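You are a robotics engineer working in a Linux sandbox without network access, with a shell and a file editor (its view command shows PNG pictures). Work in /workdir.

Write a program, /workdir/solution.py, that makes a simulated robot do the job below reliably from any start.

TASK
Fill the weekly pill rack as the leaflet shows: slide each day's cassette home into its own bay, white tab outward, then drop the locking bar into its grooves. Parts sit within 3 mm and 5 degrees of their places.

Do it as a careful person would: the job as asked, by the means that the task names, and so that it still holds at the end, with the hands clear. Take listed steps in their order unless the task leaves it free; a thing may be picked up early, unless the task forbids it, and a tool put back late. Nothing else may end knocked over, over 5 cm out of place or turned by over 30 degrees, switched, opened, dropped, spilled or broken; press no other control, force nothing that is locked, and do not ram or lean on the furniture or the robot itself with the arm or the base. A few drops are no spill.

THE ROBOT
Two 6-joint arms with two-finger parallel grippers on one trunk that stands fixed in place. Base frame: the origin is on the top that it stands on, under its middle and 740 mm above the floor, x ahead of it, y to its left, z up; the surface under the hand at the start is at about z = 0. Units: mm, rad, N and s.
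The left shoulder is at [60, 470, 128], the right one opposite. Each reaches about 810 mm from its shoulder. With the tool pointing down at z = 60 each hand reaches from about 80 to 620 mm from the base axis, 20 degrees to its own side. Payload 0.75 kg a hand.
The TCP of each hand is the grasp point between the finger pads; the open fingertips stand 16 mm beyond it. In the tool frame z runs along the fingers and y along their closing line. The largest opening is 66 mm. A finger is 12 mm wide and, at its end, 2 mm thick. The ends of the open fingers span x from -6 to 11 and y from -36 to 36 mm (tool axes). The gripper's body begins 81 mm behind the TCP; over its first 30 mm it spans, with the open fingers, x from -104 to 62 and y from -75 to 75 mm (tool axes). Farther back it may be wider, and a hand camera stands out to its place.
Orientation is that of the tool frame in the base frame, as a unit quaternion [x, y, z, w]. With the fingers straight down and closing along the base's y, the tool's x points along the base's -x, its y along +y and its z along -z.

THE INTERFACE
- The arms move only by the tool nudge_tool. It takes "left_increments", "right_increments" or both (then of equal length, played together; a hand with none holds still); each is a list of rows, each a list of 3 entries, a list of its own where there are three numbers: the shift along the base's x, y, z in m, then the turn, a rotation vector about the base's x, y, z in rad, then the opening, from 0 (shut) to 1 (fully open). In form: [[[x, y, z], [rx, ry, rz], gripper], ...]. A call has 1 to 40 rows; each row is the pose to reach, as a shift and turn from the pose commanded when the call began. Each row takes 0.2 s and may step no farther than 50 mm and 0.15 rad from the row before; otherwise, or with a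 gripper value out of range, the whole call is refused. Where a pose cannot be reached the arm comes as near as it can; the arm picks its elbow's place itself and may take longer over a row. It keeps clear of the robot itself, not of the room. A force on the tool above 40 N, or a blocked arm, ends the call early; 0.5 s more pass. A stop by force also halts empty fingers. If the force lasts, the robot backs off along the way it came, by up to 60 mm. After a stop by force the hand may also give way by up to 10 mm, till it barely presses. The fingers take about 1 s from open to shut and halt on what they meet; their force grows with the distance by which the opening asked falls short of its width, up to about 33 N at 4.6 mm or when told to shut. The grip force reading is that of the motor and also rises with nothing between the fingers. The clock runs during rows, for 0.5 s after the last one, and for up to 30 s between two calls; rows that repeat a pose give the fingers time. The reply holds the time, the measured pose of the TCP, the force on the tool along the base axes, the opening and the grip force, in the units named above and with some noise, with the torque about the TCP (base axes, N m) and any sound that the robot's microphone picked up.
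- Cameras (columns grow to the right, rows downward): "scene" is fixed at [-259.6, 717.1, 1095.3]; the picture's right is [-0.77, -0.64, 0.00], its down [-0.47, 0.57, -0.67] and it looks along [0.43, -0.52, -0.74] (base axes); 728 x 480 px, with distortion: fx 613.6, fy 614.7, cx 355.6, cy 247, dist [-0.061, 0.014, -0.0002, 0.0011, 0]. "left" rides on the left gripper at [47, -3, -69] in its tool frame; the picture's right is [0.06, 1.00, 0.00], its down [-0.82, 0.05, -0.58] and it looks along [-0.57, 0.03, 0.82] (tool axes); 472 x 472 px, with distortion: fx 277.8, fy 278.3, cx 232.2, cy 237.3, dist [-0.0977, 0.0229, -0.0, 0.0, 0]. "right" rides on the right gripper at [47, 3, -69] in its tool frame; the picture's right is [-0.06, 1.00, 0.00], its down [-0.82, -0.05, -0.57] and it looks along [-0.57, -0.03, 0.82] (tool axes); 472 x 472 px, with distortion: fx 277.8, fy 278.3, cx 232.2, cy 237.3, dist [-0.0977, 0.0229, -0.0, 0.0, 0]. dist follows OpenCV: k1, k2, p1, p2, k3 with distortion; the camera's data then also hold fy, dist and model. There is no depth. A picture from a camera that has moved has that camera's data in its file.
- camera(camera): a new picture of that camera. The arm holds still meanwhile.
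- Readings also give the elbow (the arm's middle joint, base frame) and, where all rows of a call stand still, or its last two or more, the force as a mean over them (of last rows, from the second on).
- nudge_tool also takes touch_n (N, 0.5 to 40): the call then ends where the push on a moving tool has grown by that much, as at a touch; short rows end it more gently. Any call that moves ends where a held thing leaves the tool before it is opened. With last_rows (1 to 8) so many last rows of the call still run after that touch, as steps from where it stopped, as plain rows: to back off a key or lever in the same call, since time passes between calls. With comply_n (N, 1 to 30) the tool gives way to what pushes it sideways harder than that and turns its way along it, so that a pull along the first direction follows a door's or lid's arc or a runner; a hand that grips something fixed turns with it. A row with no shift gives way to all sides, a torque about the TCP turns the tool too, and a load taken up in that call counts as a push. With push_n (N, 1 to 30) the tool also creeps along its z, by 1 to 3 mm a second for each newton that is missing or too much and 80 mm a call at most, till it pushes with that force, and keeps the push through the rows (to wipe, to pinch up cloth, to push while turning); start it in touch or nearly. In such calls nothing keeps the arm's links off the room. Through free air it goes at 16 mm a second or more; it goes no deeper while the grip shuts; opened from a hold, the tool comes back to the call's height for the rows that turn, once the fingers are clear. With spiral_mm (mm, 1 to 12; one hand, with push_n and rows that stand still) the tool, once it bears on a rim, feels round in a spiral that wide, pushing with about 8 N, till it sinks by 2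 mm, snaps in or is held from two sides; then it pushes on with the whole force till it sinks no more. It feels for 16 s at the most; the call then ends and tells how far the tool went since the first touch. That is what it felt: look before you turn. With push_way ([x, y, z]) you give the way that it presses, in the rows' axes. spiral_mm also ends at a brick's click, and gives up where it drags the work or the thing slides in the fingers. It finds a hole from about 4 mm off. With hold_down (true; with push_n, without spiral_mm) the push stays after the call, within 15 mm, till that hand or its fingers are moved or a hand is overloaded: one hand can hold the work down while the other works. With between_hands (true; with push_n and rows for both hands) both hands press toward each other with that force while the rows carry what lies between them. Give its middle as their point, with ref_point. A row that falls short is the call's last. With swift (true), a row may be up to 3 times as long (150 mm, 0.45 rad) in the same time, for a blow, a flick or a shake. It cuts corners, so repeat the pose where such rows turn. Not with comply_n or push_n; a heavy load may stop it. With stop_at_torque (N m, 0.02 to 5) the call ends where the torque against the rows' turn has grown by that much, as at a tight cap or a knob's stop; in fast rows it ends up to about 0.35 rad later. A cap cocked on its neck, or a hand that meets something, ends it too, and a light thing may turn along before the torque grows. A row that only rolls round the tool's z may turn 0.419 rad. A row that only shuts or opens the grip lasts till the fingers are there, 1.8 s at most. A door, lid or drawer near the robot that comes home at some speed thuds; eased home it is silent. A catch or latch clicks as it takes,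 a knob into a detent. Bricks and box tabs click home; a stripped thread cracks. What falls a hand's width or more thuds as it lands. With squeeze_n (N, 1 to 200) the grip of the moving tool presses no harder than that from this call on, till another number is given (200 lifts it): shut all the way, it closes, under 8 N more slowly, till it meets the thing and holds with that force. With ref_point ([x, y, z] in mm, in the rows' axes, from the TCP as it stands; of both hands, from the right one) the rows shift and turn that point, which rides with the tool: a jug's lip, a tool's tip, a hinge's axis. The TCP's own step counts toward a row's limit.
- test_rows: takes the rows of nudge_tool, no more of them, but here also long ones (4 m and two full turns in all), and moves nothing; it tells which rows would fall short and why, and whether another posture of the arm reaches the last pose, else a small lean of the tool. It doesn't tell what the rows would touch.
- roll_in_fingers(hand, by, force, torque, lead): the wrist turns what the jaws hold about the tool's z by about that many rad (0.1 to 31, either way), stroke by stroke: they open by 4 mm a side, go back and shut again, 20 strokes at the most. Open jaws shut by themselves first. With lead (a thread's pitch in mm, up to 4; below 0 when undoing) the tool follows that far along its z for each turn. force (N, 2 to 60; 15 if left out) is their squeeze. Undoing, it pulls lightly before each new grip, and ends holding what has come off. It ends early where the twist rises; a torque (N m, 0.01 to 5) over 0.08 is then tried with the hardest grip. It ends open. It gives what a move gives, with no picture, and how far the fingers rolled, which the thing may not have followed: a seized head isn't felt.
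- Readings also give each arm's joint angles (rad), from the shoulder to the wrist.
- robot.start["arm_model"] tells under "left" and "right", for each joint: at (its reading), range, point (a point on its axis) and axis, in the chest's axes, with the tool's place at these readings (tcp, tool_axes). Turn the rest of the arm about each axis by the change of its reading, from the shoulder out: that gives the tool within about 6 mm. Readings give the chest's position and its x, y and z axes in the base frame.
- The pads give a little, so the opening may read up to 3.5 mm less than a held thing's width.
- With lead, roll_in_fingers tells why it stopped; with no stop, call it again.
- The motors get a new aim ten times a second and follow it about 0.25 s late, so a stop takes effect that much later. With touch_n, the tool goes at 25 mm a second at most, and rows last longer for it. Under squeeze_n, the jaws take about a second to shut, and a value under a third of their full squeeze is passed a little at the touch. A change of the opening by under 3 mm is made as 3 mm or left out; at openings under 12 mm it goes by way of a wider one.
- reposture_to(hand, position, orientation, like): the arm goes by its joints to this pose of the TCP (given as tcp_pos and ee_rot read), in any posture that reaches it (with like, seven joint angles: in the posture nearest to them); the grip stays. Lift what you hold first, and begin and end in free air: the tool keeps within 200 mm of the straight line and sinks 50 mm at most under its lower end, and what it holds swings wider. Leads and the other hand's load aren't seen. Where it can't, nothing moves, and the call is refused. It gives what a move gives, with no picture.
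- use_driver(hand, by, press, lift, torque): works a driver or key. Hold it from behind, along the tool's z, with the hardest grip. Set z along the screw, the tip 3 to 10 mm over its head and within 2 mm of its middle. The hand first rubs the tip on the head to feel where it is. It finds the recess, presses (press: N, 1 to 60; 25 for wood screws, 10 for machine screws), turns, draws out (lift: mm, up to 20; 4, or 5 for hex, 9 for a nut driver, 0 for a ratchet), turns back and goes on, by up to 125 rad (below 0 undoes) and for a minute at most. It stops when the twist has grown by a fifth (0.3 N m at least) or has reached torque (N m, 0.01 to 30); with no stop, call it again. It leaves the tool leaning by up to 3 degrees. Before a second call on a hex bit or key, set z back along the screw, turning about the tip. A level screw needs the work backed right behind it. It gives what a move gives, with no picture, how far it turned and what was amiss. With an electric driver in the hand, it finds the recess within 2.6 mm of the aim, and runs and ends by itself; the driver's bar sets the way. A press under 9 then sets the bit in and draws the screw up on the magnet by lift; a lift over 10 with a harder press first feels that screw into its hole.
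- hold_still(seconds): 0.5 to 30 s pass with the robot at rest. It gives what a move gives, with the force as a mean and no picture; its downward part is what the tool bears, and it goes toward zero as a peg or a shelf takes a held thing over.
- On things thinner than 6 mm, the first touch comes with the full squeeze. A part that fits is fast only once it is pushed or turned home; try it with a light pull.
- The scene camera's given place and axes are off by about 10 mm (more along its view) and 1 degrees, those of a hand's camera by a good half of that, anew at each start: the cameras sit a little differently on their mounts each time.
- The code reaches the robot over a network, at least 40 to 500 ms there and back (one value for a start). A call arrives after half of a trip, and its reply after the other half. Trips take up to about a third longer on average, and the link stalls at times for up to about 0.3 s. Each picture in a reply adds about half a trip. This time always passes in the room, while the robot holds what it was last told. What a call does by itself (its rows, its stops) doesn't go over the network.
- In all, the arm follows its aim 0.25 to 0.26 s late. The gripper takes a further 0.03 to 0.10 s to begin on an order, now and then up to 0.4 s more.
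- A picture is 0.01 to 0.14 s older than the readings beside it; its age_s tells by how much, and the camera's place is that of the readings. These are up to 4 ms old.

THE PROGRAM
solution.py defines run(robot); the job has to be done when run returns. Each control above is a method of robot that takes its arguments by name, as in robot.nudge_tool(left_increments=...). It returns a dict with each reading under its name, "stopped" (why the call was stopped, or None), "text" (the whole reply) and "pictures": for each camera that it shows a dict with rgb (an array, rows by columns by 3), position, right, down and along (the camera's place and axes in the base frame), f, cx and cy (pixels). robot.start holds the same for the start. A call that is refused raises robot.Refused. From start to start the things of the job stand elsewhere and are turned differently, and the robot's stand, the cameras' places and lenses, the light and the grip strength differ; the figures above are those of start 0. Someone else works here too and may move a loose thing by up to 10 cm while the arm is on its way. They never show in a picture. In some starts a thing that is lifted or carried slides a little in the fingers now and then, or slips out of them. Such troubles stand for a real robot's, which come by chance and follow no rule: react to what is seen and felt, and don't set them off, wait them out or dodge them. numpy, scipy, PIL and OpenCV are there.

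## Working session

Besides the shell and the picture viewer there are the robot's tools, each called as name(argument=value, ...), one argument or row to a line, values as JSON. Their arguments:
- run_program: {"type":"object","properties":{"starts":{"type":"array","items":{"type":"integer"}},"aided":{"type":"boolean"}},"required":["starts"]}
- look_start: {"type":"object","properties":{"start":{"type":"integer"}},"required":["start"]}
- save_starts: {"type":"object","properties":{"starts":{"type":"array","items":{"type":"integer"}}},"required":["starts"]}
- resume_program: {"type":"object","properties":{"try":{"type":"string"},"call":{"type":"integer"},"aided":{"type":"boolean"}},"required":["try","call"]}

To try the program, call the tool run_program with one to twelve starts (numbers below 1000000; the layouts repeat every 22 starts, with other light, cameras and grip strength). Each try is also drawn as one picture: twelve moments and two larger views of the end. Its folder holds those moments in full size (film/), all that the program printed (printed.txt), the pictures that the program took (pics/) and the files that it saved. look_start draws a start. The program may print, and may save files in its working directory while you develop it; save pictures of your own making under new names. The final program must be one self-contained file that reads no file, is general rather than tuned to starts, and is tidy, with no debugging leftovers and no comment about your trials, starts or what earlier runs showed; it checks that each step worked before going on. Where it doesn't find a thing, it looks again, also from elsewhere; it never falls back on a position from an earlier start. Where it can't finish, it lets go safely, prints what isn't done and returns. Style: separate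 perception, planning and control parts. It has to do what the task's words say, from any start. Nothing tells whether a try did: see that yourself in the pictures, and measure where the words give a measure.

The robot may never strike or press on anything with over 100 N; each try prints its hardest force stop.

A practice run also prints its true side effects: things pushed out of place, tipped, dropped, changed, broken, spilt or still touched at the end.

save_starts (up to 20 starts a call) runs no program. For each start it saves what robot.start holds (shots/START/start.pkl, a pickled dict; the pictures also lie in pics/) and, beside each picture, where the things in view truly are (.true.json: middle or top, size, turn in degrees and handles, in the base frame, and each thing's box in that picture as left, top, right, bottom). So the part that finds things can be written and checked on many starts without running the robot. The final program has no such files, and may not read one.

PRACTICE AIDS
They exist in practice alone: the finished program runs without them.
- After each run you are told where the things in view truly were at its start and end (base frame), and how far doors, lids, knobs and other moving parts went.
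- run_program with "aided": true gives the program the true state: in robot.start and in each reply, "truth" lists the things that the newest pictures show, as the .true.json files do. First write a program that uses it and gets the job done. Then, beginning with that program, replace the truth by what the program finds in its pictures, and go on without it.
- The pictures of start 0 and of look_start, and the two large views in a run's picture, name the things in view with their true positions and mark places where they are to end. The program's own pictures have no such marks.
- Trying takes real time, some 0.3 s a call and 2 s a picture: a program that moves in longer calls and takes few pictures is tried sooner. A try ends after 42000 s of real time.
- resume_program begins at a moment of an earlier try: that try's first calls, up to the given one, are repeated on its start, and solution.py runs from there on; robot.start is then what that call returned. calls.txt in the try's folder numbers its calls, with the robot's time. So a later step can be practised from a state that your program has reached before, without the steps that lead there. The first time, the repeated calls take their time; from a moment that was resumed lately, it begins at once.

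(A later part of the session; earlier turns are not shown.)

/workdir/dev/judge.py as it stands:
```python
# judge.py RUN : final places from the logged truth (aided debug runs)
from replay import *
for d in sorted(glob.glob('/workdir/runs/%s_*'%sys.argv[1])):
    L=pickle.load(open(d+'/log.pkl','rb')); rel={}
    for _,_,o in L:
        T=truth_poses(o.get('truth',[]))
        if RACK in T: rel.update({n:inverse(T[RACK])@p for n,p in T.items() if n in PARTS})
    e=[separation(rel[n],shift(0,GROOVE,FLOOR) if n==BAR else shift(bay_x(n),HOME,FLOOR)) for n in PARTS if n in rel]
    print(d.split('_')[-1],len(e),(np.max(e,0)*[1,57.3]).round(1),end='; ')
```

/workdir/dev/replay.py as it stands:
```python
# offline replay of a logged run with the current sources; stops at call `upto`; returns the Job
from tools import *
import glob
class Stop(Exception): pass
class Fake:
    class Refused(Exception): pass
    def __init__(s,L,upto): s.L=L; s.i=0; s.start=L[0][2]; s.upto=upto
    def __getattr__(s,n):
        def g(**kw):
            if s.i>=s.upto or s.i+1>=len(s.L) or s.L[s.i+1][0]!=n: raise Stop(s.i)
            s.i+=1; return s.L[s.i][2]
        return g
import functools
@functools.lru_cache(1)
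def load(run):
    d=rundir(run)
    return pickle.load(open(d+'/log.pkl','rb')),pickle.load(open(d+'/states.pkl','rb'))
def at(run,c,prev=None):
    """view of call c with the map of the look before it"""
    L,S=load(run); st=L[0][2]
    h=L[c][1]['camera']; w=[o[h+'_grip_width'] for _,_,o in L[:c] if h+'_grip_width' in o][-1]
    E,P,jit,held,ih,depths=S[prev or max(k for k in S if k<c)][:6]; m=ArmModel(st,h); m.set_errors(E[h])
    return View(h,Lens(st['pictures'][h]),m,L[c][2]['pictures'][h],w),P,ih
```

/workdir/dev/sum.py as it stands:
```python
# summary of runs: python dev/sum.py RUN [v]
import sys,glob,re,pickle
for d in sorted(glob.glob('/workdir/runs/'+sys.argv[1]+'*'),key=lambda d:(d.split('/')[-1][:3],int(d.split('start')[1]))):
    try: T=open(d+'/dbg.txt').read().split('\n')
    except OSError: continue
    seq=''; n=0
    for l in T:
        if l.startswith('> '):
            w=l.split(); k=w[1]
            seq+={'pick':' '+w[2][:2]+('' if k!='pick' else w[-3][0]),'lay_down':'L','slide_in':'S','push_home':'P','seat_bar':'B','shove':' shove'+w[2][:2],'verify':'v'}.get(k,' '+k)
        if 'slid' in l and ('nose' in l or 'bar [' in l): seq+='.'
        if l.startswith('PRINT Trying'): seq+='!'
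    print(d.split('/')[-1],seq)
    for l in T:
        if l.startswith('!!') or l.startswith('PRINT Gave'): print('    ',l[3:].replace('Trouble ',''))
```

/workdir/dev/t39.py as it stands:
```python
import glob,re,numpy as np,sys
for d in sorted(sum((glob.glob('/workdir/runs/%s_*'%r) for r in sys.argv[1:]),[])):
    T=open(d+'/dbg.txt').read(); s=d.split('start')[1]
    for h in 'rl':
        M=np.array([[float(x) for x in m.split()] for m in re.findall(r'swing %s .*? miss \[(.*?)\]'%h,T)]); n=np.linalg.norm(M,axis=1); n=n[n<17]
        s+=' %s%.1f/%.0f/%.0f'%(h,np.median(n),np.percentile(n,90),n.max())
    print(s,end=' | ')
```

run_program(
  starts=[75,96,99,100,101,102,103,104],
  aided=true,
)

```text
start 75: the program ran to its end; ended at 1411 s after 544 calls; force stops 0; side effects: none; picture: runs/032_start75/film.png
truly, at the start (base frame, mm): weekly pill rack middle [343.0, -141.0, 16.0], turned 179.0 degrees; monday pill cassette middle [402.0, -397.0, 11.0], turned -104.0 degrees; tuesday pill cassette middle [314.0, 255.0, 11.0], turned -81.0 degrees; wednesday pill cassette middle [360.0, -565.0, 11.0], turned 8.0 degrees; thursday pill cassette middle [309.0, 25.0, 11.0], turned 155.0 degrees; friday pill cassette middle [198.0, -400.0, 11.0], turned -149.0 degrees; saturday pill cassette middle [167.0, 153.0, 11.0], turned 53.0 degrees; sunday pill cassette middle [325.0, -320.0, 11.0], turned 92.0 degrees; locking bar middle [447.0, 194.0, 22.0], turned -67.0 degrees; leaflet middle [598.0, -158.0, 133.0], turned -86.0 degrees
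truly, at the end (base frame, mm): weekly pill rack middle [340.0, -152.0, 16.0], turned 171.0 degrees; monday pill cassette middle [434.0, -174.0, 17.0], turned 171.0 degrees; tuesday pill cassette middle [402.0, -169.0, 17.0], turned 171.0 degrees; wednesday pill cassette middle [371.0, -165.0, 17.0], turned 171.0 degrees; thursday pill cassette middle [339.0, -160.0, 17.0], turned 171.0 degrees; friday pill cassette middle [308.0, -155.0, 17.0], turned 171.0 degrees; saturday pill cassette middle [275.0, -150.0, 17.0], turned 171.0 degrees; sunday pill cassette middle [243.0, -145.0, 17.0], turned 171.0 degrees; locking bar middle [349.0, -97.0, 28.0], turned 171.0 degrees; leaflet middle [598.0, -158.0, 133.0], turned -86.0 degrees
The rack is filled and locked.

start 96: the program ran to its end; ended at 861 s after 351 calls; force stops 0; side effects: none; picture: runs/032_start96/film.png
truly, at the start (base frame, mm): weekly pill rack middle [403.0, -122.0, 16.0], turned -90.0 degrees; monday pill cassette middle [239.0, -89.0, 11.0], turned 89.0 degrees; tuesday pill cassette middle [228.0, 257.0, 11.0], turned 42.0 degrees; wednesday pill cassette middle [243.0, -210.0, 11.0], turned -7.0 degrees; thursday pill cassette middle [532.0, 163.0, 11.0], turned 4.0 degrees; friday pill cassette middle [284.0, -361.0, 11.0], turned 32.0 degrees; saturday pill cassette middle [155.0, -6.0, 11.0], turned 67.0 degrees; sunday pill cassette middle [379.0, -378.0, 11.0], turned 14.0 degrees; locking bar middle [345.0, 202.0, 22.0], turned -67.0 degrees; leaflet middle [609.0, -178.0, 133.0], turned -89.0 degrees
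truly, at the end (base frame, mm): weekly pill rack middle [415.0, -118.0, 16.0], turned -90.0 degrees; monday pill cassette middle [422.0, -22.0, 17.0], turned -90.0 degrees; wednesday pill cassette middle [422.0, -86.0, 17.0], turned -90.0 degrees; friday pill cassette middle [422.0, -150.0, 17.0], turned -90.0 degrees; saturday pill cassette middle [422.0, -183.0, 17.0], turned -90.0 degrees; sunday pill cassette middle [422.0, -214.0, 17.0], turned -90.0 degrees; locking bar middle [359.0, -118.0, 28.0], turned -90.0 degrees; leaflet middle [609.0, -178.0, 133.0], turned -89.0 degrees
The rack is filled and locked.

start 99: the program ran to its end; ended at 868 s after 348 calls; force stops 0; side effects: none; picture: runs/032_start99/film.png
truly, at the start (base frame, mm): weekly pill rack middle [295.0, -144.0, 16.0], turned -163.0 degrees; monday pill cassette middle [114.0, -327.0, 11.0], turned -100.0 degrees; tuesday pill cassette middle [234.0, 277.0, 11.0], turned 52.0 degrees; wednesday pill cassette middle [277.0, -310.0, 11.0], turned 87.0 degrees; thursday pill cassette middle [213.0, 78.0, 11.0], turned 17.0 degrees; friday pill cassette middle [486.0, -433.0, 11.0], turned 132.0 degrees; saturday pill cassette middle [327.0, 79.0, 11.0], turned -146.0 degrees; sunday pill cassette middle [397.0, -344.0, 11.0], turned 4.0 degrees; locking bar middle [406.0, 106.0, 22.0], turned -84.0 degrees; leaflet middle [577.0, -11.0, 133.0], turned -92.0 degrees
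truly, at the end (base frame, mm): weekly pill rack middle [298.0, -157.0, 16.0], turned -163.0 degrees; monday pill cassette middle [392.0, -136.0, 17.0], turned -163.0 degrees; tuesday pill cassette middle [361.0, -145.0, 17.0], turned -163.0 degrees; wednesday pill cassette middle [331.0, -155.0, 17.0], turned -163.0 degrees; friday pill cassette middle [269.0, -173.0, 17.0], turned -163.0 degrees; saturday pill cassette middle [238.0, -183.0, 17.0], turned -163.0 degrees; sunday pill cassette middle [208.0, -192.0, 17.0], turned -163.0 degrees; locking bar middle [281.0, -103.0, 28.0], turned -163.0 degrees
The rack is filled and locked.

start 100: the program ran to its end; ended at 796 s after 356 calls; force stops 0; side effects: none; picture: runs/032_start100/film.png
truly, at the start (base frame, mm): weekly pill rack middle [383.0, -153.0, 16.0], turned -89.0 degrees; monday pill cassette middle [84.0, -294.0, 11.0], turned -93.0 degrees; tuesday pill cassette middle [107.0, 109.0, 11.0], turned -157.0 degrees; wednesday pill cassette middle [234.0, -151.0, 11.0], turned 69.0 degrees; thursday pill cassette middle [194.0, -33.0, 11.0], turned 28.0 degrees; friday pill cassette middle [398.0, -486.0, 11.0], turned -92.0 degrees; saturday pill cassette middle [426.0, 149.0, 11.0], turned 169.0 degrees; sunday pill cassette middle [427.0, -407.0, 11.0], turned -112.0 degrees; locking bar middle [317.0, 198.0, 22.0], turned -94.0 degrees; leaflet middle [596.0, -93.0, 133.0], turned -96.0 degrees
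truly, at the end (base frame, mm): weekly pill rack middle [402.0, -147.0, 16.0], turned -87.0 degrees; tuesday pill cassette middle [406.0, -83.0, 17.0], turned -87.0 degrees; wednesday pill cassette middle [408.0, -115.0, 17.0], turned -87.0 degrees; sunday pill cassette middle [415.0, -243.0, 17.0], turned -87.0 degrees; locking bar middle [346.0, -151.0, 28.0], turned -87.0 degrees
The rack is filled and locked.

start 101: the program ran to its end; ended at 1159 s after 417 calls; force stops 0; side effects: none; picture: runs/032_start101/film.png
truly, at the start (base frame, mm): weekly pill rack middle [279.0, -45.0, 16.0], turned 134.0 degrees; monday pill cassette middle [284.0, -321.0, 11.0], turned 112.0 degrees; tuesday pill cassette middle [187.0, 243.0, 11.0], turned -10.0 degrees; wednesday pill cassette middle [167.0, -233.0, 11.0], turned -103.0 degrees; thursday pill cassette middle [563.0, 242.0, 11.0], turned -12.0 degrees; friday pill cassette middle [354.0, -482.0, 11.0], turned 162.0 degrees; saturday pill cassette middle [311.0, 201.0, 11.0], turned -79.0 degrees; sunday pill cassette middle [466.0, -385.0, 11.0], turned -113.0 degrees; locking bar middle [414.0, 274.0, 22.0], turned -90.0 degrees; leaflet middle [565.0, -60.0, 133.0], turned -82.0 degrees
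truly, at the end (base frame, mm): weekly pill rack middle [253.0, -41.0, 16.0], turned 127.0 degrees; monday pill cassette middle [305.0, -123.0, 17.0], turned 127.0 degrees; tuesday pill cassette middle [285.0, -97.0, 17.0], turned 126.0 degrees; wednesday pill cassette middle [267.0, -71.0, 17.0], turned 127.0 degrees; thursday pill cassette middle [247.0, -46.0, 17.0], turned 127.0 degrees; friday pill cassette middle [228.0, -20.0, 17.0], turned 126.0 degrees; sunday pill cassette middle [189.0, 31.0, 17.0], turned 127.0 degrees; locking bar middle [297.0, -8.0, 28.0], turned 127.0 degrees
The rack is filled and locked.

start 102: the program ran to its end; ended at 903 s after 377 calls; force stops 0; side effects: none; picture: runs/032_start102/film.png
truly, at the start (base frame, mm): weekly pill rack middle [410.0, -99.0, 16.0], turned -93.0 degrees; monday pill cassette middle [351.0, -456.0, 11.0], turned -144.0 degrees; tuesday pill cassette middle [197.0, 9.0, 11.0], turned -165.0 degrees; wednesday pill cassette middle [238.0, -301.0, 11.0], turned 76.0 degrees; thursday pill cassette middle [296.0, -3.0, 11.0], turned -5.0 degrees; friday pill cassette middle [189.0, -126.0, 11.0], turned 39.0 degrees; saturday pill cassette middle [207.0, 214.0, 11.0], turned -49.0 degrees; sunday pill cassette middle [456.0, -306.0, 11.0], turned 118.0 degrees; locking bar middle [388.0, 227.0, 22.0], turned -110.0 degrees; leaflet middle [616.0, -1.0, 133.0], turned -93.0 degrees
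truly, at the end (base frame, mm): weekly pill rack middle [424.0, -90.0, 16.0], turned -95.0 degrees; monday pill cassette middle [439.0, 5.0, 17.0], turned -95.0 degrees; tuesday pill cassette middle [437.0, -27.0, 17.0], turned -95.0 degrees; wednesday pill cassette middle [434.0, -59.0, 17.0], turned -95.0 degrees; friday pill cassette middle [429.0, -123.0, 17.0], turned -95.0 degrees; saturday pill cassette middle [426.0, -155.0, 17.0], turned -95.0 degrees; sunday pill cassette middle [423.0, -187.0, 17.0], turned -95.0 degrees; locking bar middle [368.0, -86.0, 28.0], turned -95.0 degrees
The rack is filled and locked.

start 103: the program ran to its end; ended at 1216 s after 486 calls; force stops 0; side effects: none; picture: runs/032_start103/film.png
truly, at the start (base frame, mm): weekly pill rack middle [366.0, -175.0, 16.0], turned 90.0 degrees; monday pill cassette middle [292.0, -403.0, 11.0], turned -108.0 degrees; tuesday pill cassette middle [510.0, 232.0, 11.0], turned -38.0 degrees; wednesday pill cassette middle [161.0, -160.0, 11.0], turned -103.0 degrees; thursday pill cassette middle [177.0, 41.0, 11.0], turned 54.0 degrees; friday pill cassette middle [250.0, -512.0, 11.0], turned -53.0 degrees; saturday pill cassette middle [131.0, 169.0, 11.0], turned -51.0 degrees; sunday pill cassette middle [435.0, -406.0, 11.0], turned -171.0 degrees; locking bar middle [390.0, 145.0, 22.0], turned -82.0 degrees; leaflet middle [613.0, -82.0, 133.0], turned -90.0 degrees
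truly, at the end (base frame, mm): weekly pill rack middle [370.0, -175.0, 16.0], turned 89.0 degrees; locking bar middle [425.0, -175.0, 28.0], turned 89.0 degrees
The rack is filled and locked.

start 104: the program ran to its end; ended at 898 s after 388 calls; force stops 0; side effects: none; picture: runs/032_start104/film.png
truly, at the start (base frame, mm): weekly pill rack middle [387.0, -81.0, 16.0], turned -87.0 degrees; monday pill cassette middle [208.0, -235.0, 11.0], turned -49.0 degrees; tuesday pill cassette middle [109.0, 189.0, 11.0], turned -168.0 degrees; wednesday pill cassette middle [425.0, -258.0, 11.0], turned -96.0 degrees; thursday pill cassette middle [183.0, -96.0, 11.0], turned 95.0 degrees; friday pill cassette middle [490.0, -93.0, 11.0], turned 2.0 degrees; saturday pill cassette middle [213.0, 98.0, 11.0], turned 41.0 degrees; sunday pill cassette middle [361.0, -353.0, 11.0], turned 95.0 degrees; locking bar middle [442.0, 204.0, 22.0], turned -93.0 degrees; leaflet middle [628.0, -87.0, 133.0], turned -89.0 degrees
truly, at the end (base frame, mm): weekly pill rack middle [398.0, -81.0, 16.0], turned -86.0 degrees; monday pill cassette middle [399.0, 16.0, 17.0], turned -86.0 degrees; tuesday pill cassette middle [401.0, -16.0, 17.0], turned -86.0 degrees; wednesday pill cassette middle [403.0, -48.0, 17.0], turned -86.0 degrees; thursday pill cassette middle [405.0, -80.0, 17.0], turned -86.0 degrees; friday pill cassette middle [407.0, -111.0, 17.0], turned -86.0 degrees; saturday pill cassette middle [409.0, -144.0, 17.0], turned -86.0 degrees; sunday pill cassette middle [411.0, -176.0, 17.0], turned -86.0 degrees; locking bar middle [342.0, -84.0, 28.0], turned -86.0 degrees
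The rack is filled and locked.
```

```bash
cd /workdir; python dev/sum.py 032; cd dev; python judge.py 032; echo; python t39.py 032
```

```text
032_start75  shovera MorS......PvPv TulL TurS....Pv Wer! Wer! WerS......Pv Thl! ThlL ThrS......Pv Frr! Frr! FrrL FrrS...Pv SalS...Pv SurS......Pvvvvvvvv lolL lorB.............. shoverav
     the Wednesday has to be approached anew call 167
     the Wednesday has to be approached anew call 169
     the Thursday slipped out of the fingers call 219
     the Friday slipped out of the fingers call 291
     the Friday slipped out of the fingers call 302
032_start96  MorS...Pv TulL TurS...Pv WerS...Pv ThlL! ThrS...Pv FrrS...Pv SarS...Pv SurS...Pvvvvvvvv lolL lorB......
     the Thursday slipped out of the fingers call 152
032_start99  SalL MorL MorS....Pv TulS...Pv WerS......Pv ThrS...Pv FrrS...Pv SalS...Pv SurS...Pvvvvvvvv lolB......
032_start100  ThrL MorS...Pv TurS...Pv WerS...Pv ThrS...Pv FrrS...Pv SalL SarS...Pv SurS...Pvvvvvvvv lolL lorB...
032_start101  shovera shovera MorS......PvPv TulL TurS...PvPv WerS....PvPv ThlS...Pv FrrS...Pv SalS...Pv Sur! SurS...Pvvvvvvvv lolB..... shoverav
     the Sunday has to be approached anew call 325
032_start102  ThrL MorS...Pv TurS...Pv WerS...Pv ThrS...Pv FrrS......Pv SalL SarS......Pv SurL SurS...Pvvvvvvvv lolL lorB......
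032_start103  shovera MorS...PvPv TulL TurS...PvPv WerS...PvPv ThrS...PvPv FrrS...PvPv SalL SarS......PvPv SurS...PvPvvvvvvvv lolL lorB......v shoverav
032_start104  MorS...Pv TulS...Pv ThrL WerS....Pv ThrS...Pv FrrL FrrS...Pv SarS....Pv SurS...Pvvvvvvvv lolL lorB......
start100 8 [1.6 0. ]; start101 8 [1.2 1. ]; start102 8 [1.4 0. ]; start103 8 [1.2 0. ]; start104 8 [1.8 0. ]; start75 8 [1. 0.]; start96 8 [1.4 0. ]; start99 8 [1.7 0. ]; 
100 r2.2/4/5 l3.2/5/7 | 101 r2.0/4/6 l1.3/2/4 | 102 r1.8/3/4 l1.4/2/2 | 103 r1.8/3/4 l2.1/4/5 | 104 r2.3/5/7 l2.3/5/6 | 75 r2.0/3/6 l1.3/4/6 | 96 r1.6/4/8 l1.1/4/13 | 99 r1.5/3/4 l1.8/4/5 | 
```

```bash
cd /workdir && cat dev/build.py && wc -l src/* && python dev/build.py && wc solution.py && python -m pyflakes solution.py 2>&1 | head
```

```text
import glob,sys
def source(upto='99',extra=()):
    s=''
    for f in sorted(glob.glob('/workdir/src/[0-9]*')):
        if f.split('/')[-1][:2]<=upto: s+=open(f).read()
    s=s.replace('@PRINT@',open('/workdir/dev/print.txt').read())
    s=s.replace('@LEAFLET@',open('/workdir/dev/leaflet.txt').read())
    for e in extra: s+='\n'+open(e).read()
    return s.rstrip('\n')+'\n'
if __name__=='__main__':
    upto=sys.argv[1] if len(sys.argv)>1 else '99'
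    open('/workdir/solution.py','w').write(source(upto,sys.argv[2:]))
    open('/workdir/dev/sol.py','w').write(source(upto))
   150 src/00_head.py
   114 src/10_robot.py
   251 src/20_models.in
   296 src/30_fit.py
   176 src/40_find.py
   119 src/50_map.py
   208 src/55_watch.py
   493 src/60_plan.py
   152 src/70_control.py
   531 src/80_task.py
  2490 total
  2551  13913 124029 solution.py
python3.13: No module named pyflakes
```

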